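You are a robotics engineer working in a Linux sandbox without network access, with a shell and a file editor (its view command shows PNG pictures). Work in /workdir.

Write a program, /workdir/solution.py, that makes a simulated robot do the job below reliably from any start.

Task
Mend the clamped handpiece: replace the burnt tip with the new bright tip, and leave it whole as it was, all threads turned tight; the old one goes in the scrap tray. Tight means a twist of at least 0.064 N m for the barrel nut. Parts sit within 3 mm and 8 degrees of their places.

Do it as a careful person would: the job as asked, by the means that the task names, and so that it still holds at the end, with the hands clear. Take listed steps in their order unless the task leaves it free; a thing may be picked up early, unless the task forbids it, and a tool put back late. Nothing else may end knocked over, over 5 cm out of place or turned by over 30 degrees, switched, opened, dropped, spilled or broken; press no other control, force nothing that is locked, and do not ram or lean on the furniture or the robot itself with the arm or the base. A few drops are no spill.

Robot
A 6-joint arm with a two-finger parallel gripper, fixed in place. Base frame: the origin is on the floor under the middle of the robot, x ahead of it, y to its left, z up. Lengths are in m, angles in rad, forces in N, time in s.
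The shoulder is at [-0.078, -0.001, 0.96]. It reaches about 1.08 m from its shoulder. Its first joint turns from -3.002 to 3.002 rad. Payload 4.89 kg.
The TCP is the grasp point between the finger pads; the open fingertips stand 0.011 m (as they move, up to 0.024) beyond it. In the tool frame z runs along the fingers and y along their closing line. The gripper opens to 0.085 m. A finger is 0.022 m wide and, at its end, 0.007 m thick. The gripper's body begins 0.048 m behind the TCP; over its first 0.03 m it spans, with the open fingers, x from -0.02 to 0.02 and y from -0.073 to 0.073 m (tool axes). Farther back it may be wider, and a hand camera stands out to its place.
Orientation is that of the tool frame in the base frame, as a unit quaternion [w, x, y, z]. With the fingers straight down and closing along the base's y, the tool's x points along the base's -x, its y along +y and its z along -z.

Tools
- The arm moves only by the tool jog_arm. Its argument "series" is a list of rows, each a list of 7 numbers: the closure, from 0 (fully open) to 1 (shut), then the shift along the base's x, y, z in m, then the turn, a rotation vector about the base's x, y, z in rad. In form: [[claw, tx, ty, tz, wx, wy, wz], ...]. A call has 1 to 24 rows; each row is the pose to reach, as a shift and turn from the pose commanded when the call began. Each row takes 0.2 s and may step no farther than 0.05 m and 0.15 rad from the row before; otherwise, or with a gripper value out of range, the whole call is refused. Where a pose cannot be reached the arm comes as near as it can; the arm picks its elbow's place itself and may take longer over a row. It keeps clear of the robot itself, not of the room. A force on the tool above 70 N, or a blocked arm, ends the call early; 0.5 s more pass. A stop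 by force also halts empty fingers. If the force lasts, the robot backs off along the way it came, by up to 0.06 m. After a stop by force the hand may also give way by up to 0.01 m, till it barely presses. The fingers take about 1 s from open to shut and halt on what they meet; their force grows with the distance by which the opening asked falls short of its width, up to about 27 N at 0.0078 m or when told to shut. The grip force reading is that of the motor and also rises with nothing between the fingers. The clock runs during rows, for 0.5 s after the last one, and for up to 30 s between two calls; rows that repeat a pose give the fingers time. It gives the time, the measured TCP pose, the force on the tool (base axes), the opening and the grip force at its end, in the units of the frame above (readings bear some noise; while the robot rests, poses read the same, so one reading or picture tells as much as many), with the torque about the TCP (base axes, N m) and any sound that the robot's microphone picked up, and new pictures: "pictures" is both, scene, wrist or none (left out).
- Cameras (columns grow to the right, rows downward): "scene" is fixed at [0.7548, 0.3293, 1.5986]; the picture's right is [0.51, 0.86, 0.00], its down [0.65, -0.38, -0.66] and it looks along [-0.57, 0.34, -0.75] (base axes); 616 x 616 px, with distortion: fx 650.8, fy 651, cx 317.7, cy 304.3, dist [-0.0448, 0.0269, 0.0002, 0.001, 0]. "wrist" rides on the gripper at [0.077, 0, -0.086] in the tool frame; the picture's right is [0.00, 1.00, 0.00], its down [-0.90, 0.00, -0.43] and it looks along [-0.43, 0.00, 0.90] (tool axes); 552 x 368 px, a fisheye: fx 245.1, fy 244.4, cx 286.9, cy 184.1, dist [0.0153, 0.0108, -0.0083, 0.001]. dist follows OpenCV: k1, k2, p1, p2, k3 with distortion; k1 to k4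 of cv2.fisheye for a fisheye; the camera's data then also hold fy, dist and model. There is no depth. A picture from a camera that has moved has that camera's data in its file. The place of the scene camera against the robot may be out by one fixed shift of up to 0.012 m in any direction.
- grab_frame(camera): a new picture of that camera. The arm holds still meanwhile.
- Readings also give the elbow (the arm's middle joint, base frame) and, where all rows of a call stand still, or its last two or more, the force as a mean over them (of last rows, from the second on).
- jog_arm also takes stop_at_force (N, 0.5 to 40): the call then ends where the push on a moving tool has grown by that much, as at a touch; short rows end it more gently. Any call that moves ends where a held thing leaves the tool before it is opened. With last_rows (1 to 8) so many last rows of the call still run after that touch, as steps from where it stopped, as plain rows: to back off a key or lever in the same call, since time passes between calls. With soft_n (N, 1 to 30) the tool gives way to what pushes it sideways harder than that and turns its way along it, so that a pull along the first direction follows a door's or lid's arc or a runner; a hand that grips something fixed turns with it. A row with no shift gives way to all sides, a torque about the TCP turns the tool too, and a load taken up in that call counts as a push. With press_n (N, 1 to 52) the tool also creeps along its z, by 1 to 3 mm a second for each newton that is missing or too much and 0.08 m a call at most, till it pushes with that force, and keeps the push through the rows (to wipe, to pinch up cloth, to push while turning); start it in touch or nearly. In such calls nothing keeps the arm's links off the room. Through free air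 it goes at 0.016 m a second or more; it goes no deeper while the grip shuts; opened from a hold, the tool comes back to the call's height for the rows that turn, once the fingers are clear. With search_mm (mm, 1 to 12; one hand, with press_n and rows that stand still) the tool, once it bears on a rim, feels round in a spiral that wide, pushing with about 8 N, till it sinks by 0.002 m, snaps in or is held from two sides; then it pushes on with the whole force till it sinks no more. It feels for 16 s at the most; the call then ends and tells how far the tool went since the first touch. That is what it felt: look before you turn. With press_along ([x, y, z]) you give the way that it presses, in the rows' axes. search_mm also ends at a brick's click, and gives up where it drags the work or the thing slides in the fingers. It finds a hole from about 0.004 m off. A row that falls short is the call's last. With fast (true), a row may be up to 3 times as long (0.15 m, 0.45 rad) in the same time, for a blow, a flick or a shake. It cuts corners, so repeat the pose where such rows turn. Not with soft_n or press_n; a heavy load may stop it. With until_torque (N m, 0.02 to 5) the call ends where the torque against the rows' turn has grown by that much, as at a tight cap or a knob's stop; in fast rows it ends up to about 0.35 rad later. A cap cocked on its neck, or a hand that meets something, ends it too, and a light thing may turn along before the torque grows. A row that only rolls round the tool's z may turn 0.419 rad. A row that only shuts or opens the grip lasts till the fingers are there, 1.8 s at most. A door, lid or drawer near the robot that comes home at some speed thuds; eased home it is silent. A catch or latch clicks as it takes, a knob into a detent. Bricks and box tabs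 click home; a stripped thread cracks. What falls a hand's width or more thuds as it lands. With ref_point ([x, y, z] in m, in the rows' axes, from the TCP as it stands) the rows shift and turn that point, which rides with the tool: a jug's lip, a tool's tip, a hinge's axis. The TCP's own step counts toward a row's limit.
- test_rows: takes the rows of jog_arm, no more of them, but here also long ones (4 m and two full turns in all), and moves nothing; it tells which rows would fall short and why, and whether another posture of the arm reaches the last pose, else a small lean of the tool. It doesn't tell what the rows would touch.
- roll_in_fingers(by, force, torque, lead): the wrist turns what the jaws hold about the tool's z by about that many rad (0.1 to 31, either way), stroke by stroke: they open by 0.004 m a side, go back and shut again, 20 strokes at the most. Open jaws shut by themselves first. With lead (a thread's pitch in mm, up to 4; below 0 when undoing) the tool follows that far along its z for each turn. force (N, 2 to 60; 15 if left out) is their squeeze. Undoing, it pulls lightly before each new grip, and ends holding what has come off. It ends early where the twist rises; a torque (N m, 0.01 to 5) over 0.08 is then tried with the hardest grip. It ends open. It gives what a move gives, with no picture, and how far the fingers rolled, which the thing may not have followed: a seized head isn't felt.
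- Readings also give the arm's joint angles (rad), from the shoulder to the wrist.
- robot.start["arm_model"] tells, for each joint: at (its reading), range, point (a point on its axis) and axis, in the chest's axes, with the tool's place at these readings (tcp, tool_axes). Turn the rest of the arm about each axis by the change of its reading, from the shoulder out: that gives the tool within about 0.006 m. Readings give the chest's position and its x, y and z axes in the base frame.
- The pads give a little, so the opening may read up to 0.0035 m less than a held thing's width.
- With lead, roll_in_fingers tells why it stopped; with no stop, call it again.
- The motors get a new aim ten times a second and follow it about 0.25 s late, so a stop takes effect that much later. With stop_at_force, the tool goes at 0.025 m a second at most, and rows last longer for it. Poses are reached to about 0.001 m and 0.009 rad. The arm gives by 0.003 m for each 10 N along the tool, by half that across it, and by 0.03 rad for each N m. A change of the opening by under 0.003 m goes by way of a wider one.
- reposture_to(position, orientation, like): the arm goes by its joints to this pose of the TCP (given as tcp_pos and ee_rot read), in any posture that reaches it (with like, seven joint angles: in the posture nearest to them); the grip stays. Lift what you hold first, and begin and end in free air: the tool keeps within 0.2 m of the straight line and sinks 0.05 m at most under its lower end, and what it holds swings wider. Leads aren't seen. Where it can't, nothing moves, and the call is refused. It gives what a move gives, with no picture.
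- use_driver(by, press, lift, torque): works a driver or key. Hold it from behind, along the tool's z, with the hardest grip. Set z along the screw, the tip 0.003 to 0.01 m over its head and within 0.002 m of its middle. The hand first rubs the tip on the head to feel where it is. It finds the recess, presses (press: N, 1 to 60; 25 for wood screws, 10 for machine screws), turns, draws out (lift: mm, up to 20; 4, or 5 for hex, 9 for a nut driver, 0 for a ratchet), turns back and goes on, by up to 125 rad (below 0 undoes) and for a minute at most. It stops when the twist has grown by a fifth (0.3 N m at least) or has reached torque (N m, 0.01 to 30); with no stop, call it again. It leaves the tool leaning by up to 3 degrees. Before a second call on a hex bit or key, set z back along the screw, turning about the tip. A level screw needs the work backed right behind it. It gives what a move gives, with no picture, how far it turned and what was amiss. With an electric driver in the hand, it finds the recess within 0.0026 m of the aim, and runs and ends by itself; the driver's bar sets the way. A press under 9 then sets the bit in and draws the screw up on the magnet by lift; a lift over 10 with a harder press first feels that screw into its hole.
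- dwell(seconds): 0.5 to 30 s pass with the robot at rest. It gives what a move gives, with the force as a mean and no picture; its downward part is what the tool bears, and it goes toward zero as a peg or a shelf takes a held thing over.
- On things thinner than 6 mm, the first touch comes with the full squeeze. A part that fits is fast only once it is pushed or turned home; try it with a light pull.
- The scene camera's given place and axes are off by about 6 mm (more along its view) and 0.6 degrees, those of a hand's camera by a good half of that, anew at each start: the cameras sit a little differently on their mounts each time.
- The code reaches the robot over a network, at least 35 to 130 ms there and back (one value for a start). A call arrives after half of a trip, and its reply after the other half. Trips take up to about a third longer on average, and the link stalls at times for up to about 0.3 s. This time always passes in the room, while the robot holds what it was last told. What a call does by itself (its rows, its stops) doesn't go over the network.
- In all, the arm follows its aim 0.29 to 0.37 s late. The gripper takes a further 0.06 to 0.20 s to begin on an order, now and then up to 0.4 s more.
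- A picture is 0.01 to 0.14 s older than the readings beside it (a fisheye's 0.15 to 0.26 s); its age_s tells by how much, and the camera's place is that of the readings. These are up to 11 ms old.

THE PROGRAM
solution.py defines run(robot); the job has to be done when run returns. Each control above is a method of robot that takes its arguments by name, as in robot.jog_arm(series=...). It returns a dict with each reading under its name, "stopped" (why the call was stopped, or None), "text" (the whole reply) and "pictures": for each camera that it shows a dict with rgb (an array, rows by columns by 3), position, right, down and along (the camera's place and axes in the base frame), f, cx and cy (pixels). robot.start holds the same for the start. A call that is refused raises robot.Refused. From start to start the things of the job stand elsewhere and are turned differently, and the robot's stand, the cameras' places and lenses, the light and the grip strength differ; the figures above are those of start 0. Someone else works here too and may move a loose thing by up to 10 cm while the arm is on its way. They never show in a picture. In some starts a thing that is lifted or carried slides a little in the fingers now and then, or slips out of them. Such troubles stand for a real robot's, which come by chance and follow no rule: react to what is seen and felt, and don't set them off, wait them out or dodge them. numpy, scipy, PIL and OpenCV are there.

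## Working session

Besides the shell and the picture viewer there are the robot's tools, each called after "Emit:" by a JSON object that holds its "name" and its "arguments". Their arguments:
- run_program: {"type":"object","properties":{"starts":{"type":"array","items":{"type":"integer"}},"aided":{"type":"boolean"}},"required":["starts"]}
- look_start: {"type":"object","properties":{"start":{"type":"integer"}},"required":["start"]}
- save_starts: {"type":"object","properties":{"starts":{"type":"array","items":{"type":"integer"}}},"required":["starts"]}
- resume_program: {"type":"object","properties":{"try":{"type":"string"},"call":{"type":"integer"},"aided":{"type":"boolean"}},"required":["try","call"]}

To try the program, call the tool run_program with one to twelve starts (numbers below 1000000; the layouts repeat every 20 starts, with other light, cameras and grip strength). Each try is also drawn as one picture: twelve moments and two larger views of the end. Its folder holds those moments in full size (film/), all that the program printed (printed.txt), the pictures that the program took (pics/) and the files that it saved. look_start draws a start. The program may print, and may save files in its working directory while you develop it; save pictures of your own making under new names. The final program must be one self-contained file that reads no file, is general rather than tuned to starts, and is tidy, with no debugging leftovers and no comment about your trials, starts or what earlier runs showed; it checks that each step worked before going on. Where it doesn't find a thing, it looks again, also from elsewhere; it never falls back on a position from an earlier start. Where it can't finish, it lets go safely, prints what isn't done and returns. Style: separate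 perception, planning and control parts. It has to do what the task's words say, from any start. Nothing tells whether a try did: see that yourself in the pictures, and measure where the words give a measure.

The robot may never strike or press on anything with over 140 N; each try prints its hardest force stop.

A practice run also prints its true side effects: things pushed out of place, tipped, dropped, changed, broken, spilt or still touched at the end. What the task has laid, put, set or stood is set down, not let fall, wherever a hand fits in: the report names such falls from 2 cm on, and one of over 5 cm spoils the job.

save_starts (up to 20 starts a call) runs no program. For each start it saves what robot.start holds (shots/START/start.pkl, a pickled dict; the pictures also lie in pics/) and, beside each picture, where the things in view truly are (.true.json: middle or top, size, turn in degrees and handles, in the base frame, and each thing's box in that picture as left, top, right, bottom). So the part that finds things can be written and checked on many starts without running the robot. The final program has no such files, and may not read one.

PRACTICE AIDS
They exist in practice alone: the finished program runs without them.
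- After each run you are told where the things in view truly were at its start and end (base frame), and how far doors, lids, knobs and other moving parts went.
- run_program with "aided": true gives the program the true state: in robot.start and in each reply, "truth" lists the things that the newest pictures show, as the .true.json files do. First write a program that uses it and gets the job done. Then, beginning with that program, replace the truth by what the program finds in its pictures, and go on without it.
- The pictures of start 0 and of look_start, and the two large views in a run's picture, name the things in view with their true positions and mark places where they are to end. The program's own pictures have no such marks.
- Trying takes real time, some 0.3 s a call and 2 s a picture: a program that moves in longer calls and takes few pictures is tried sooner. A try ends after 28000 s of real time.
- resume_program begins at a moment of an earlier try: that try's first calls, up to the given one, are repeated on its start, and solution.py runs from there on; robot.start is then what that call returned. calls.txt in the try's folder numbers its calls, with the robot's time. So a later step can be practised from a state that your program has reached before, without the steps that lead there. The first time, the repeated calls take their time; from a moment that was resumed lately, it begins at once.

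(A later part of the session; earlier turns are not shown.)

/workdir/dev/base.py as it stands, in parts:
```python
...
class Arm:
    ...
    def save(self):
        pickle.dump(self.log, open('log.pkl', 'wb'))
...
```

Emit:
{"name": "run_program", "arguments": {"starts": [20,21,23,24,25,26,27,28,29,30], "aided": true}}

```text
start 20: the program ran to its end; ended at 33 s after 21 calls; force stops 0; side effects: none; picture: runs/016_start20/film.png
truly, at the start (base frame, m): bright tip middle [0.438, 0.602, 0.79], turned 58.0 degrees; barrel nut middle [0.41, 0.679, 0.913], turned 45.0 degrees; burnt tip middle [0.41, 0.679, 0.931], turned 45.0 degrees; scrap top [0.538, 0.646, 0.764], turned 114.0 degrees
truly, at the end (base frame, m): bright tip middle [0.438, 0.602, 0.79], turned 58.0 degrees; barrel nut middle [0.41, 0.679, 0.913], turned 45.0 degrees; burnt tip middle [0.41, 0.679, 0.931], turned 45.0 degrees; scrap top [0.538, 0.646, 0.764], turned 114.0 degrees; tip rack middle [0.426, 0.584, 0.77], turned 58.0 degrees; scrap tray middle [0.538, 0.646, 0.769], turned 114.0 degrees; charger plug middle [0.286, 0.774, 0.802], turned -135.0 degrees; dead board middle [0.396, 0.849, 0.761], turned -129.0 degrees; donor board middle [0.445, 0.898, 0.761], turned -132.0 degrees; charger cord middle [0.304, 0.945, 0.78]; phone cell middle [0.53, 0.969, 0.763], turned -139.0 degrees; white usb-a plug middle [0.415, 0.982, 0.764], turned -162.0 degrees

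start 21: the program ran to its end; ended at 32 s after 21 calls; force stops 0; side effects: none; picture: runs/016_start21/film.png
truly, at the start (base frame, m): bright tip middle [0.53, 0.111, 0.79], turned 7.0 degrees; barrel nut middle [0.57, 0.19, 0.913], turned 0.0 degrees; scrap top [0.615, 0.064, 0.764], turned 133.0 degrees
truly, at the end (base frame, m): bright tip middle [0.53, 0.111, 0.79], turned 7.0 degrees; barrel nut middle [0.57, 0.19, 0.913], turned 0.0 degrees; scrap top [0.615, 0.064, 0.764], turned 133.0 degrees; tip rack middle [0.508, 0.109, 0.77], turned 7.0 degrees; scrap tray middle [0.615, 0.064, 0.769], turned 133.0 degrees; charger plug middle [0.55, 0.345, 0.802], turned 180.0 degrees; dead board middle [0.68, 0.32, 0.761], turned -174.0 degrees; donor board middle [0.75, 0.32, 0.761], turned -177.0 degrees; charger cord middle [0.683, 0.453, 0.78]

start 23: the program ran to its end; ended at 28 s after 21 calls; force stops 0; side effects: none; picture: runs/016_start23/film.png
truly, at the start (base frame, m): bright tip middle [0.551, -0.496, 0.79], turned -52.0 degrees; barrel nut middle [0.608, -0.339, 0.913], turned -45.0 degrees; burnt tip middle [0.608, -0.339, 0.931], turned -45.0 degrees; scrap top [0.612, -0.424, 0.764], turned 120.0 degrees
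truly, at the end (base frame, m): bright tip middle [0.551, -0.496, 0.79], turned -52.0 degrees; barrel nut middle [0.608, -0.339, 0.913], turned -45.0 degrees; burnt tip middle [0.608, -0.339, 0.931], turned -45.0 degrees; scrap top [0.612, -0.424, 0.764], turned 120.0 degrees; tip rack middle [0.538, -0.479, 0.77], turned -52.0 degrees; scrap tray middle [0.612, -0.424, 0.769], turned 120.0 degrees; charger plug middle [0.704, -0.216, 0.802], turned 135.0 degrees; dead board middle [0.778, -0.325, 0.761], turned 141.0 degrees; donor board middle [0.827, -0.375, 0.761], turned 138.0 degrees; phone cell middle [0.898, -0.46, 0.763], turned 131.0 degrees
clock: 21.8
tcp_pos: [0.5724, -0.4348, 0.9999]
ee_rot: [-0.003, 0.917, -0.399, 0.001]
wrist_force: [0.5, 0.7, 0.2]
torque: [0.0, -0.03, -0.04]
gripper_width: 0.0852
finger_force: 0.1
joint angles: [-0.906, 0.438, 0.0, 1.398, 1.834, 1.564, 3.056]
elbow: [0.1754, -0.1368, 1.3453]
out of reach, approached as far as the arm can: row 13 (row 13: joint 6 at its end (1 is at the shoulder); short by 0.007 m and 0.14 rad)
joints allow a turn about the tool's z of: [0.0, -6.109]
chest position: [0.0001, 0.0, 0.9599]
chest axes: [[1.0, 0.0, 0.0], [0.0, 1.0, 0.0], [0.0, 0.0, 1.0]]
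clock: 23.4
tcp_pos: [0.5718, -0.4353, 0.9998]
ee_rot: [-0.003, 0.916, -0.401, 0.0]
wrist_force: [0.2, 0.7, -0.1]
torque: [0.0, 0.0, -0.01]
gripper_width: 0.0384
finger_force: 0.1
joint angles: [-0.908, 0.438, 0.0, 1.398, 1.834, 1.566, 3.06]
elbow: [0.1754, -0.1403, 1.3453]
out of reach, approached as far as the arm can: row 1 (row 1: joint 6 at its end (1 is at the shoulder); short by 0.004 m and 0.14 rad)
joints allow a turn about the tool's z of: [0.0, -6.109]
chest position: [0.0001, 0.0, 0.9599]
chest axes: [[1.0, 0.0, 0.0], [0.0, 1.0, 0.0], [0.0, 0.0, 1.0]]
clock: 26.4
tcp_pos: [0.5501, -0.4966, 0.8603]
ee_rot: [-0.002, 0.899, -0.438, 0.002]
wrist_force: [-0.7, 0.7, 0.2]
torque: [0.0, 0.03, -0.02]
gripper_width: 0.0384
finger_force: 0.2
joint angles: [-0.988, 0.625, 0.0, 1.489, 2.115, 1.566, 3.063]
elbow: [0.2019, -0.2046, 1.3064]
out of reach, approached as far as the arm can: row 1 (row 1: joint 6 at its end (1 is at the shoulder); short by 0.001 m and 0.052 rad)
joints allow a turn about the tool's z of: [0.0, -6.109]
chest position: [0.0001, 0.0, 0.9599]
chest axes: [[1.0, 0.0, 0.0], [0.0, 1.0, 0.0], [0.0, 0.0, 1.0]]

start 24: the program ran to its end; ended at 29 s after 21 calls; force stops 0; side effects: none; picture: runs/016_start24/film.png
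truly, at the start (base frame, m): bright tip middle [0.26, -0.606, 0.79], turned -77.0 degrees; barrel nut middle [0.39, -0.57, 0.913], turned -90.0 degrees; burnt tip middle [0.39, -0.57, 0.931], turned -90.0 degrees; scrap top [0.385, -0.649, 0.764], turned 108.0 degrees; charger plug middle [0.545, -0.55, 0.802], turned 90.0 degrees; tip rack middle [0.255, -0.585, 0.77], turned -77.0 degrees; scrap tray middle [0.385, -0.649, 0.769], turned 108.0 degrees
truly, at the end (base frame, m): bright tip middle [0.26, -0.606, 0.79], turned -77.0 degrees; barrel nut middle [0.39, -0.57, 0.913], turned -90.0 degrees; burnt tip middle [0.39, -0.57, 0.931], turned -90.0 degrees; scrap top [0.385, -0.649, 0.764], turned 108.0 degrees; tip rack middle [0.255, -0.585, 0.77], turned -77.0 degrees; scrap tray middle [0.385, -0.649, 0.769], turned 108.0 degrees; charger plug middle [0.545, -0.55, 0.802], turned 90.0 degrees; dead board middle [0.52, -0.68, 0.761], turned 96.0 degrees; donor board middle [0.52, -0.75, 0.761], turned 93.0 degrees; phone cell middle [0.51, -0.86, 0.763], turned 86.0 degrees
clock: 22.3
tcp_pos: [0.3321, -0.5857, 0.9996]
ee_rot: [-0.003, 0.807, -0.59, 0.001]
wrist_force: [-0.1, -0.4, 0.2]
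torque: [0.0, 0.01, -0.02]
gripper_width: 0.0853
finger_force: 0.0
joint angles: [-1.347, 0.379, 0.0, 1.484, 1.861, 1.566, 3.056]
elbow: [0.1053, -0.1522, 1.3568]
out of reach, approached as far as the arm can: row 10 (row 10: joint 6 at its end (1 is at the shoulder); short by 0.003 m and 0.105 rad)
joints allow a turn about the tool's z of: [0.0, -6.109]
chest position: [0.0002, -0.0002, 0.96]
chest axes: [[1.0, 0.0, 0.0], [0.0, 1.0, 0.0], [0.0, 0.0, 1.0]]
clock: 24.3
tcp_pos: [0.3308, -0.5864, 0.9996]
ee_rot: [-0.003, 0.805, -0.593, 0.001]
wrist_force: [-0.1, 0.1, 0.2]
torque: [0.01, 0.01, -0.01]
gripper_width: 0.0383
finger_force: 0.0
joint angles: [-1.349, 0.379, 0.0, 1.485, 1.861, 1.566, 3.061]
elbow: [0.1015, -0.1516, 1.3539]
out of reach, approached as far as the arm can: row 1 (row 1: joint 6 at its end (1 is at the shoulder); short by 0.003 m and 0.14 rad)
joints allow a turn about the tool's z of: [0.0, -6.109]
chest position: [0.0002, -0.0002, 0.96]
chest axes: [[1.0, 0.0, 0.0], [0.0, 1.0, 0.0], [0.0, 0.0, 1.0]]
clock: 27.5
tcp_pos: [0.2597, -0.6072, 0.8589]
ee_rot: [-0.003, 0.769, -0.639, 0.001]
wrist_force: [0.8, 0.2, 0.8]
torque: [0.0, 0.01, 0.01]
gripper_width: 0.0383
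finger_force: 0.0
joint angles: [-1.466, 0.511, 0.0, 1.686, 2.194, 1.566, 3.061]
elbow: [0.0879, -0.204, 1.3311]
out of reach, approached as far as the arm can: row 2 (row 2: joint 6 at its end (1 is at the shoulder); short by 0.002 m and 0.14 rad)
joints allow a turn about the tool's z of: [0.0, -6.109]
chest position: [0.0002, -0.0002, 0.96]
chest axes: [[1.0, 0.0, 0.0], [0.0, 1.0, 0.0], [0.0, 0.0, 1.0]]

start 25: the program ran to its end; ended at 33 s after 21 calls; force stops 0; side effects: none; picture: runs/016_start25/film.png
truly, at the start (base frame, m): bright tip middle [0.599, 0.087, 0.79], turned 7.0 degrees; barrel nut middle [0.62, 0.24, 0.913], turned 0.0 degrees; burnt tip middle [0.62, 0.24, 0.931], turned 0.0 degrees; scrap top [0.706, 0.201, 0.764], turned 127.0 degrees
truly, at the end (base frame, m): bright tip middle [0.599, 0.087, 0.79], turned 7.0 degrees; barrel nut middle [0.62, 0.24, 0.913], turned 0.0 degrees; burnt tip middle [0.62, 0.24, 0.931], turned 0.0 degrees; scrap top [0.706, 0.201, 0.764], turned 127.0 degrees; tip rack middle [0.577, 0.085, 0.77], turned 7.0 degrees; scrap tray middle [0.706, 0.201, 0.769], turned 127.0 degrees; charger plug middle [0.6, 0.395, 0.802], turned 180.0 degrees; dead board middle [0.73, 0.37, 0.761], turned -174.0 degrees; donor board middle [0.8, 0.37, 0.761], turned -177.0 degrees

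start 26: the program ran to its end; ended at 28 s after 21 calls; force stops 0; side effects: none; picture: runs/016_start26/film.png
truly, at the start (base frame, m): bright tip middle [0.648, 0.181, 0.79], turned 33.0 degrees; barrel nut middle [0.57, 0.24, 0.913], turned 0.0 degrees; burnt tip middle [0.57, 0.24, 0.931], turned 0.0 degrees; scrap top [0.655, 0.278, 0.764], turned 18.0 degrees; tip rack middle [0.629, 0.169, 0.77], turned 33.0 degrees; scrap tray middle [0.655, 0.278, 0.769], turned 18.0 degrees; charger plug middle [0.55, 0.395, 0.802], turned 180.0 degrees
truly, at the end (base frame, m): bright tip middle [0.648, 0.181, 0.79], turned 33.0 degrees; barrel nut middle [0.57, 0.24, 0.913], turned 0.0 degrees; burnt tip middle [0.57, 0.24, 0.931], turned 0.0 degrees; scrap top [0.655, 0.278, 0.764], turned 18.0 degrees; tip rack middle [0.629, 0.169, 0.77], turned 33.0 degrees; scrap tray middle [0.655, 0.278, 0.769], turned 18.0 degrees; charger plug middle [0.55, 0.395, 0.802], turned 180.0 degrees; dead board middle [0.68, 0.37, 0.761], turned -174.0 degrees; donor board middle [0.75, 0.37, 0.761], turned -177.0 degrees; phone cell middle [0.86, 0.36, 0.763], turned 176.0 degrees; white usb-a plug middle [0.788, 0.45, 0.764], turned 153.0 degrees; charger cord middle [0.683, 0.503, 0.78]; phone cell middle [0.93, 0.365, 0.763], turned 176.0 degrees; cleaning rag middle [0.824, 0.502, 0.764]
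clock: 21.4
tcp_pos: [0.6172, 0.2019, 1.0004]
ee_rot: [0.0, 0.995, 0.099, 0.001]
wrist_force: [0.3, -0.1, 0.3]
torque: [0.0, -0.01, 0.03]
gripper_width: 0.0854
finger_force: 0.1
joint angles: [0.12, 0.253, 0.0, 1.653, 1.909, 1.571, 3.063]
elbow: [0.165, 0.0221, 1.3709]
out of reach, approached as far as the arm can: row 11 (row 11: joint 6 at its end (1 is at the shoulder); short by 0.003 m and 0.105 rad)
joints allow a turn about the tool's z of: [0.0, -6.109]
chest position: [-0.0001, 0.0001, 0.9601]
chest axes: [[1.0, 0.0, 0.0], [0.0, 1.0, 0.0], [0.0, 0.0, 1.0]]
clock: 23.0
tcp_pos: [0.6178, 0.2016, 0.9998]
ee_rot: [0.0, 0.995, 0.099, 0.002]
wrist_force: [0.4, -0.2, -0.6]
torque: [-0.04, 0.0, 0.02]
gripper_width: 0.0389
finger_force: 0.0
joint angles: [0.119, 0.255, 0.0, 1.653, 1.911, 1.571, 3.061]
elbow: [0.1663, 0.0219, 1.369]
out of reach, approached as far as the arm can: row 1 (row 1: joint 6 at its end (1 is at the shoulder); short by 0.002 m and 0.122 rad)
joints allow a turn about the tool's z of: [0.0, -6.109]
chest position: [-0.0001, 0.0001, 0.9601]
chest axes: [[1.0, 0.0, 0.0], [0.0, 1.0, 0.0], [0.0, 0.0, 1.0]]
clock: 25.9
tcp_pos: [0.6487, 0.1804, 0.8602]
ee_rot: [-0.003, 0.997, 0.078, 0.003]
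wrist_force: [-0.3, 0.3, 0.6]
torque: [0.0, -0.02, -0.01]
gripper_width: 0.0389
finger_force: 0.1
joint angles: [0.075, 0.459, 0.0, 1.768, 2.232, 1.566, 3.061]
elbow: [0.2478, 0.0211, 1.3412]
out of reach, approached as far as the arm can: row 1 (row 1: joint 6 at its end (1 is at the shoulder); short by 0.001 m and 0.052 rad)
joints allow a turn about the tool's z of: [0.0, -6.109]
chest position: [-0.0001, 0.0001, 0.9601]
chest axes: [[1.0, 0.0, 0.0], [0.0, 1.0, 0.0], [0.0, 0.0, 1.0]]

start 27: the program ran to its end; ended at 29 s after 21 calls; force stops 0; side effects: none; picture: runs/016_start27/film.png
truly, at the start (base frame, m): bright tip middle [0.399, 0.536, 0.79], turned 53.0 degrees; barrel nut middle [0.269, 0.608, 0.913], turned 45.0 degrees; burnt tip middle [0.269, 0.608, 0.931], turned 45.0 degrees; scrap top [0.344, 0.658, 0.764], turned 9.0 degrees
truly, at the end (base frame, m): bright tip middle [0.399, 0.536, 0.79], turned 53.0 degrees; barrel nut middle [0.269, 0.608, 0.913], turned 45.0 degrees; burnt tip middle [0.269, 0.608, 0.931], turned 45.0 degrees; scrap top [0.344, 0.658, 0.764], turned 9.0 degrees; tip rack middle [0.385, 0.518, 0.77], turned 53.0 degrees; scrap tray middle [0.344, 0.658, 0.769], turned 9.0 degrees; charger plug middle [0.145, 0.704, 0.802], turned -135.0 degrees; dead board middle [0.254, 0.778, 0.761], turned -129.0 degrees; donor board middle [0.304, 0.827, 0.761], turned -132.0 degrees; phone cell middle [0.389, 0.898, 0.763], turned -139.0 degrees
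clock: 22.1
tcp_pos: [0.3314, 0.573, 1.0]
ee_rot: [0.0, 0.879, 0.477, 0.0]
wrist_force: [-0.1, 0.2, -0.6]
torque: [0.0, -0.01, 0.0]
gripper_width: 0.0853
finger_force: 0.0
joint angles: [0.916, 0.349, 0.0, 1.525, 1.876, 1.571, 3.063]
elbow: [0.1449, 0.1217, 1.3572]
out of reach, approached as far as the arm can: row 11 (row 11: joint 6 at its end (1 is at the shoulder); short by 0.007 m and 0.14 rad)
joints allow a turn about the tool's z of: [0.0, -6.109]
chest position: [-0.0, 0.0001, 0.96]
chest axes: [[1.0, 0.0, 0.0], [0.0, 1.0, 0.0], [0.0, 0.0, 1.0]]
clock: 23.8
tcp_pos: [0.3324, 0.5724, 0.9996]
ee_rot: [0.001, 0.879, 0.477, 0.0]
wrist_force: [0.4, 0.1, 0.6]
torque: [-0.04, 0.0, -0.03]
gripper_width: 0.0383
finger_force: 0.3
joint angles: [0.915, 0.349, 0.0, 1.525, 1.874, 1.573, 3.06]
elbow: [0.1449, 0.1217, 1.3572]
out of reach, approached as far as the arm can: row 1 (row 1: joint 6 at its end (1 is at the shoulder); short by 0.004 m and 0.14 rad)
joints allow a turn about the tool's z of: [0.0, -6.109]
chest position: [-0.0, 0.0001, 0.96]
chest axes: [[1.0, 0.0, 0.0], [0.0, 1.0, 0.0], [0.0, 0.0, 1.0]]
clock: 26.9
tcp_pos: [0.3989, 0.5338, 0.8593]
ee_rot: [-0.004, 0.906, 0.423, 0.002]
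wrist_force: [-0.2, -0.5, 0.5]
torque: [0.02, -0.03, -0.03]
gripper_width: 0.0383
finger_force: 0.0
joint angles: [0.789, 0.494, 0.0, 1.716, 2.215, 1.566, 3.058]
elbow: [0.1978, 0.1497, 1.334]
out of reach, approached as far as the arm can: row 2 (row 2: joint 6 at its end (1 is at the shoulder); short by 0.002 m and 0.14 rad)
joints allow a turn about the tool's z of: [0.0, -6.109]
chest position: [-0.0, 0.0001, 0.96]
chest axes: [[1.0, 0.0, 0.0], [0.0, 1.0, 0.0], [0.0, 0.0, 1.0]]

start 28: the program ran to its end; ended at 33 s after 21 calls; force stops 0; side effects: none; picture: runs/016_start28/film.png
truly, at the start (base frame, m): bright tip middle [0.592, 0.084, 0.79], turned -11.0 degrees; barrel nut middle [0.62, 0.24, 0.913], turned 0.0 degrees; burnt tip middle [0.62, 0.24, 0.931], turned 0.0 degrees; scrap top [0.697, 0.146, 0.764], turned 147.0 degrees
truly, at the end (base frame, m): bright tip middle [0.592, 0.084, 0.79], turned -11.0 degrees; barrel nut middle [0.62, 0.24, 0.913], turned 0.0 degrees; burnt tip middle [0.62, 0.24, 0.931], turned 0.0 degrees; scrap top [0.697, 0.146, 0.764], turned 147.0 degrees; tip rack middle [0.57, 0.088, 0.77], turned -11.0 degrees; scrap tray middle [0.697, 0.146, 0.769], turned 147.0 degrees; charger plug middle [0.6, 0.395, 0.802], turned 180.0 degrees; dead board middle [0.73, 0.37, 0.761], turned -174.0 degrees; donor board middle [0.8, 0.37, 0.761], turned -177.0 degrees

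start 29: the program ran to its end; ended at 35 s after 21 calls; force stops 0; side effects: none; picture: runs/016_start29/film.png
truly, at the start (base frame, m): bright tip middle [0.684, 0.106, 0.79], turned 20.0 degrees; barrel nut middle [0.72, 0.19, 0.913], turned 0.0 degrees; scrap top [0.76, 0.117, 0.764], turned 4.0 degrees
truly, at the end (base frame, m): bright tip middle [0.684, 0.106, 0.79], turned 20.0 degrees; barrel nut middle [0.72, 0.19, 0.913], turned 0.0 degrees; scrap top [0.76, 0.117, 0.764], turned 4.0 degrees; tip rack middle [0.663, 0.099, 0.77], turned 20.0 degrees; scrap tray middle [0.76, 0.117, 0.769], turned 4.0 degrees; charger plug middle [0.7, 0.345, 0.802], turned 180.0 degrees; dead board middle [0.83, 0.32, 0.761], turned -174.0 degrees; donor board middle [0.9, 0.32, 0.761], turned -177.0 degrees; charger cord middle [0.833, 0.453, 0.78]

start 30: the program ran to its end; ended at 28 s after 21 calls; force stops 0; side effects: none; picture: runs/016_start30/film.png
truly, at the start (base frame, m): bright tip middle [0.78, 0.127, 0.79], turned 1.0 degrees; barrel nut middle [0.72, 0.19, 0.913], turned 0.0 degrees; burnt tip middle [0.72, 0.19, 0.931], turned 0.0 degrees; scrap top [0.763, 0.046, 0.764], turned -85.0 degrees
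truly, at the end (base frame, m): bright tip middle [0.78, 0.127, 0.79], turned 1.0 degrees; barrel nut middle [0.72, 0.19, 0.913], turned 0.0 degrees; burnt tip middle [0.72, 0.19, 0.931], turned 0.0 degrees; scrap top [0.763, 0.046, 0.764], turned -85.0 degrees; tip rack middle [0.758, 0.127, 0.77], turned 1.0 degrees; scrap tray middle [0.763, 0.046, 0.769], turned -85.0 degrees; charger plug middle [0.7, 0.345, 0.802], turned 180.0 degrees; dead board middle [0.83, 0.32, 0.761], turned -174.0 degrees; donor board middle [0.9, 0.32, 0.761], turned -177.0 degrees; phone cell middle [1.01, 0.31, 0.763], turned 176.0 degrees; white usb-a plug middle [0.938, 0.401, 0.764], turned 153.0 degrees; charger cord middle [0.833, 0.454, 0.78]; phone cell middle [1.08, 0.315, 0.763], turned 176.0 degrees; cleaning rag middle [0.974, 0.452, 0.764]
clock: 22.1
tcp_pos: [0.7566, 0.1487, 0.9997]
ee_rot: [-0.001, 0.999, 0.05, 0.001]
wrist_force: [0.5, 0.0, -0.2]
torque: [-0.01, 0.02, -0.02]
gripper_width: 0.0853
finger_force: 0.0
joint angles: [0.021, 0.534, 0.0, 1.253, 1.789, 1.569, 3.061]
elbow: [0.2755, 0.0102, 1.3267]
out of reach, approached as far as the arm can: row 12 (row 12: joint 6 at its end (1 is at the shoulder); short by 0.004 m and 0.157 rad)
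joints allow a turn about the tool's z of: [0.0, -6.109]
chest position: [-0.0001, 0.0, 0.9602]
chest axes: [[1.0, 0.0, 0.0], [0.0, 1.0, 0.0], [0.0, 0.0, 1.0]]
clock: 23.7
tcp_pos: [0.7567, 0.1486, 0.9997]
ee_rot: [-0.004, 0.999, 0.05, 0.001]
wrist_force: [0.3, 0.7, 0.5]
torque: [-0.02, -0.01, -0.03]
gripper_width: 0.0385
finger_force: 0.0
joint angles: [0.017, 0.534, 0.0, 1.253, 1.789, 1.562, 3.06]
elbow: [0.2755, 0.0102, 1.3267]
out of reach, approached as far as the arm can: row 1 (row 1: joint 6 at its end (1 is at the shoulder); short by 0.002 m and 0.14 rad)
joints allow a turn about the tool's z of: [0.0, -6.109]
chest position: [-0.0001, 0.0, 0.9602]
chest axes: [[1.0, 0.0, 0.0], [0.0, 1.0, 0.0], [0.0, 0.0, 1.0]]
clock: 26.5
tcp_pos: [0.7801, 0.1259, 0.8602]
ee_rot: [-0.004, 0.999, 0.032, 0.001]
wrist_force: [0.0, -0.4, -0.4]
torque: [0.02, -0.01, 0.01]
gripper_width: 0.0385
finger_force: 0.1
joint angles: [-0.014, 0.695, 0.0, 1.365, 2.061, 1.562, 3.061]
elbow: [0.3318, 0.0023, 1.2848]
out of reach, approached as far as the arm can: row 1 (row 1: joint 6 at its end (1 is at the shoulder); short by 0.001 m and 0.105 rad)
joints allow a turn about the tool's z of: [0.0, -6.109]
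chest position: [-0.0001, 0.0, 0.9602]
chest axes: [[1.0, 0.0, 0.0], [0.0, 1.0, 0.0], [0.0, 0.0, 1.0]]
```

```bash
cd /workdir; ls; ls dev runs; cat solution.py; cat dev/base.py; cat dev/cam.py; cat dev/mont.py
```

```text
dev
pics
runs
shots
solution.py
start0
dev:
base.py
cam.py
mont.py

runs:
002_start2
003_start2
004_start2
005_start2
006_start2
007_start2
008_start2
009_start2
010_start2
011_start2
012_start2
013_start2
016_start20
016_start21
016_start23
016_start24
016_start25
016_start26
016_start27
016_start28
016_start29
016_start30
import numpy as np, pickle
from scipy.spatial.transform import Rotation as Rot
np.set_printoptions(precision=4, suppress=True)
def quat_to_rot(q):
    return Rot.from_quat([q[1], q[2], q[3], q[0]])
DOWN = Rot.from_quat([0, 1, 0, 0])
def down(yaw, tilt=0.0):
    return Rot.from_rotvec([0, 0, yaw]) * Rot.from_rotvec([0, -tilt, 0]) * DOWN
SKIP = ('clock', 'tcp_pos', 'ee_rot', 'wrist_force', 'torque', 'gripper_width', 'finger_force', 'joint angles', 'elbow', 'chest', 'joints allow', 'mean force')
class Arm:
    def __init__(self, robot, claw=0.0):
        self.robot = robot
        self.last = robot.start
        self.claw = claw
        self.log = []
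    pos = property(lambda s: np.array(s.last['tcp_pos'], float))
    rot = property(lambda s: quat_to_rot(s.last['ee_rot']))
    def note(self, r, tag=''):
        self.last = r
        self.log.append((tag, r))
        print(tag, r.get('clock'), 'p', r.get('tcp_pos'), 'q', r.get('ee_rot'), 'F', r.get('mean force', r.get('wrist_force')), 'T', r.get('torque'), 'w', r.get('gripper_width'), r.get('finger_force'), *[l for l in r['text'].split('\n') if not l.startswith(SKIP)])
        return r
    def jog(self, rows, tag='jog', **kw):
        return self.note(self.robot.jog_arm(series=[[float(x) for x in row] for row in rows], **kw), tag)
    def move(self, pos=None, rot=None, claw=None, step=0.04, hold=0, tag='move', **kw):
        pos = self.pos if pos is None else np.array(pos, float)
        if claw is not None: self.claw = claw
        while True:
            d = pos - self.pos
            w = (rot * self.rot.inv()).as_rotvec() if rot is not None else np.zeros(3)
            n = max(1, int(np.ceil(max(np.linalg.norm(d) / step, np.linalg.norm(w) / 0.14))))
            m = min(n, 24 - hold)
            rows = [[self.claw, *(d * k / n), *(w * k / n)] for k in range(1, m + 1)]
            if m == n: rows += [rows[-1]] * hold
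            r = self.jog(rows, tag, **kw)
            if r['stopped'] or m == n: return r
    def servo(self, pos, rot=None, tol=0.0005, tries=6):
        for k in range(tries):
            self.move(pos, rot, tag='servo')
            e = self.pos - pos
            if np.hypot(*e[:2]) < tol and abs(e[2]) < 0.001: break
    def grip(self, claw, hold=2):
        self.claw = claw
        return self.jog([[claw, 0, 0, 0, 0, 0, 0]] * (1 + hold), 'grip')
    def shot(self, cam='wrist', tag='shot'):
        r = self.robot.grab_frame(camera=cam)
        self.log.append((tag, r))
        if 'truth' in r: print('   truth', [(t['name'], t['centre'], t['yaw'], t['tilt']) for t in r['truth'] if t['name'] in ('barrel nut', 'burnt tip', 'bright tip')])
        return r
    def save(self):
        pickle.dump(self.log, open('log.pkl', 'wb'))
def thing(r, name):
    for t in r['truth']:
        if t['name'] == name: return t

def run(robot):
    a = Arm(robot)
    a.note = lambda r, tag='': (setattr(a,'last',r), print(r['text']) if r['stopped'] or 'reach' in r['text'] else None, r)[2]
    n = thing(robot.start, 'barrel nut'); x, y = n['centre'][:2]
    b = np.array(thing(robot.start, 'bright tip')['centre'])
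    az = np.arctan2(y, x - 0.06); out = np.array([np.cos(az), np.sin(az), 0])
    y0 = az + (np.radians(n['yaw']) - az + np.pi/4) % (np.pi/2) - np.pi/4
    data = []
    def look(tag, p, R):
        a.move(p, R, hold=2, step=0.045)
        r = robot.grab_frame(camera='wrist')
        data.append((tag, r['pictures']['wrist'], a.last['tcp_pos'], a.last['ee_rot'], r['truth']))
    lean = Rot.from_rotvec(np.cross([0,0,1], -out) * 0.45)
    look('over', np.array([x, y, 1.10]), down(az))
    look('c0', [x, y, 1.0], down(y0))
    look('c1', [x, y, 1.0], down(y0+np.pi/2))
    look('t1', np.array([x, y, 1.02]) + 0.04*out, lean*down(y0+np.pi/2))
    a.move([x, y, 1.03], down(y0))
    look('t2', np.array([x, y, 1.02]) + 0.04*out, lean*down(y0-np.pi/2))
    look('c2', [x, y, 1.0], down(y0-np.pi/2))
    away = np.arctan2(*(np.array([x, y]) - b[:2])[::-1])      # camera on the side away from the handpiece
    away = az + (away - az + np.pi) % (2*np.pi) - np.pi
    look('r0', [b[0], b[1], 1.0], down(np.clip(away, az-2.0, az+2.0)))
    a.move([b[0], b[1], 1.0], down(np.clip(away-0.7, az-2.7, az+2.7)), claw=0.55)
    look('r1', [b[0], b[1], 0.86], a.rot)
    look('r2', [b[0], b[1], 0.86], down(np.clip(away+0.7, az-2.7, az+2.7)))
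    a.move([b[0], b[1], 1.0])
    pickle.dump((robot.start, data), open('data.pkl', 'wb'))
import numpy as np, pickle
from scipy.spatial.transform import Rotation as Rot
np.set_printoptions(precision=4, suppress=True)
def quat_to_rot(q):
    return Rot.from_quat([q[1], q[2], q[3], q[0]])
DOWN = Rot.from_quat([0, 1, 0, 0])
def down(yaw, tilt=0.0):
    return Rot.from_rotvec([0, 0, yaw]) * Rot.from_rotvec([0, -tilt, 0]) * DOWN
SKIP = ('clock', 'tcp_pos', 'ee_rot', 'wrist_force', 'torque', 'gripper_width', 'finger_force', 'joint angles', 'elbow', 'chest', 'joints allow', 'mean force')
class Arm:
    def __init__(self, robot, claw=0.0):
        self.robot = robot
        self.last = robot.start
        self.claw = claw
        self.log = []
    pos = property(lambda s: np.array(s.last['tcp_pos'], float))
    rot = property(lambda s: quat_to_rot(s.last['ee_rot']))
    def note(self, r, tag=''):
        self.last = r
        self.log.append((tag, r))
        print(tag, r.get('clock'), 'p', r.get('tcp_pos'), 'q', r.get('ee_rot'), 'F', r.get('mean force', r.get('wrist_force')), 'T', r.get('torque'), 'w', r.get('gripper_width'), r.get('finger_force'), *[l for l in r['text'].split('\n') if not l.startswith(SKIP)])
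        return r
    def jog(self, rows, tag='jog', **kw):
        return self.note(self.robot.jog_arm(series=[[float(x) for x in row] for row in rows], **kw), tag)
    def move(self, pos=None, rot=None, claw=None, step=0.04, hold=0, tag='move', **kw):
        pos = self.pos if pos is None else np.array(pos, float)
        if claw is not None: self.claw = claw
        while True:
            d = pos - self.pos
            w = (rot * self.rot.inv()).as_rotvec() if rot is not None else np.zeros(3)
            n = max(1, int(np.ceil(max(np.linalg.norm(d) / step, np.linalg.norm(w) / 0.14))))
            m = min(n, 24 - hold)
            rows = [[self.claw, *(d * k / n), *(w * k / n)] for k in range(1, m + 1)]
            if m == n: rows += [rows[-1]] * hold
            r = self.jog(rows, tag, **kw)
            if r['stopped'] or m == n: return r
    def servo(self, pos, rot=None, tol=0.0005, tries=6):
        for k in range(tries):
            self.move(pos, rot, tag='servo')
            e = self.pos - pos
            if np.hypot(*e[:2]) < tol and abs(e[2]) < 0.001: break
    def grip(self, claw, hold=2):
        self.claw = claw
        return self.jog([[claw, 0, 0, 0, 0, 0, 0]] * (1 + hold), 'grip')
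    def shot(self, cam='wrist', tag='shot'):
        r = self.robot.grab_frame(camera=cam)
        self.log.append((tag, r))
        if 'truth' in r: print('   truth', [(t['name'], t['centre'], t['yaw'], t['tilt']) for t in r['truth'] if t['name'] in ('barrel nut', 'burnt tip', 'bright tip')])
        return r
    def save(self):
        pickle.dump(self.log, open('log.pkl', 'wb'))
def thing(r, name):
    for t in r['truth']:
        if t['name'] == name: return t
import numpy as np, cv2
from scipy.spatial.transform import Rotation as Rot
def camR(p): 
    M=np.array([p['right'],p['down'],p['along']],float).T
    u,s,vt=np.linalg.svd(M); return u@vt
def proj_cam(p, X):
    X=np.atleast_2d(X); d=p['dist']
    if p['model']=='fisheye':
        r=np.hypot(X[:,0],X[:,1]); th=np.arctan2(r,X[:,2]); t2=th*th
        td=th*(1+t2*(d[0]+t2*(d[1]+t2*(d[2]+t2*d[3]))))
        s=td/np.maximum(r,1e-12); x=X[:,0]*s; y=X[:,1]*s
    else:
        a=X[:,0]/X[:,2]; b=X[:,1]/X[:,2]; r2=a*a+b*b
        g=1+r2*(d[0]+r2*(d[1]+r2*d[4]))
        x=a*g+2*d[2]*a*b+d[3]*(r2+2*a*a); y=b*g+d[2]*(r2+2*b*b)+2*d[3]*a*b
    return np.c_[p['f']*x+p['cx'],p['fy']*y+p['cy']]
def proj(p,X): return proj_cam(p,(np.atleast_2d(X)-p['position'])@camR(p))
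def q2r(q): return Rot.from_quat([q[1],q[2],q[3],q[0]])
import sys, glob
from PIL import Image, ImageDraw
# usage: mont.py out cols scale [x0,y0,x1,y1|-] files...
out, cols, sc, box = sys.argv[1], int(sys.argv[2]), float(sys.argv[3]), sys.argv[4]
ims=[]
for f in sys.argv[5:]:
    im=Image.open(f).convert('RGB')
    if box!='-': im=im.crop(tuple(int(v) for v in box.split(',')))
    im=im.resize((int(im.width*sc),int(im.height*sc)),Image.BICUBIC)
    ImageDraw.Draw(im).text((3,3),'/'.join(f.split('/')[-3:]).replace('pics/',''),fill=(255,255,0))
    ims.append(im)
w=max(i.width for i in ims); h=max(i.height for i in ims)
W=Image.new('RGB',(w*cols,h*((len(ims)+cols-1)//cols)))
for k,i in enumerate(ims): W.paste(i,((k%cols)*w,(k//cols)*h))
W.save(out)
```

```bash
cd /workdir; cat > dev/dump.py <<'E'
import pickle,sys,numpy as np
from PIL import Image, ImageDraw
s=sys.argv[1]
st,data=pickle.load(open(f'runs/016_start{s}/data.pkl','rb'))
W=Image.new('RGB',(552*3,368*3))
for k,(tag,p,pos,q,tr) in enumerate(data):
    im=Image.fromarray(np.asarray(p['rgb'])); ImageDraw.Draw(im).text((3,3),tag,fill=(255,255,0))
    W.paste(im,((k%3)*552,(k//3)*368))
W.save(f'/tmp/d{s}.png')
for t in st['truth']: print(t)
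E
python3 dev/dump.py 20; python3 dev/dump.py 25 >/dev/null; python3 dev/dump.py 28 >/dev/null
```

```text
{'name': 'bright tip', 'centre': [0.438, 0.602, 0.79], 'size': [0.006, 0.006, 0.042], 'yaw': 58.0, 'tilt': 0, 'foot_top_z': [0.769, 0.811]}
{'name': 'barrel nut', 'centre': [0.41, 0.679, 0.913], 'size': [0.018, 0.017, 0.054], 'yaw': 45.0, 'tilt': 0, 'foot_top_z': [0.886, 0.939]}
{'name': 'burnt tip', 'centre': [0.41, 0.679, 0.931], 'size': [0.006, 0.006, 0.042], 'yaw': 45.0, 'tilt': 0, 'foot_top_z': [0.91, 0.952]}
{'name': 'scrap', 'top': [0.538, 0.646, 0.764], 'size': [0.05, 0.074], 'yaw': 114.0}
```

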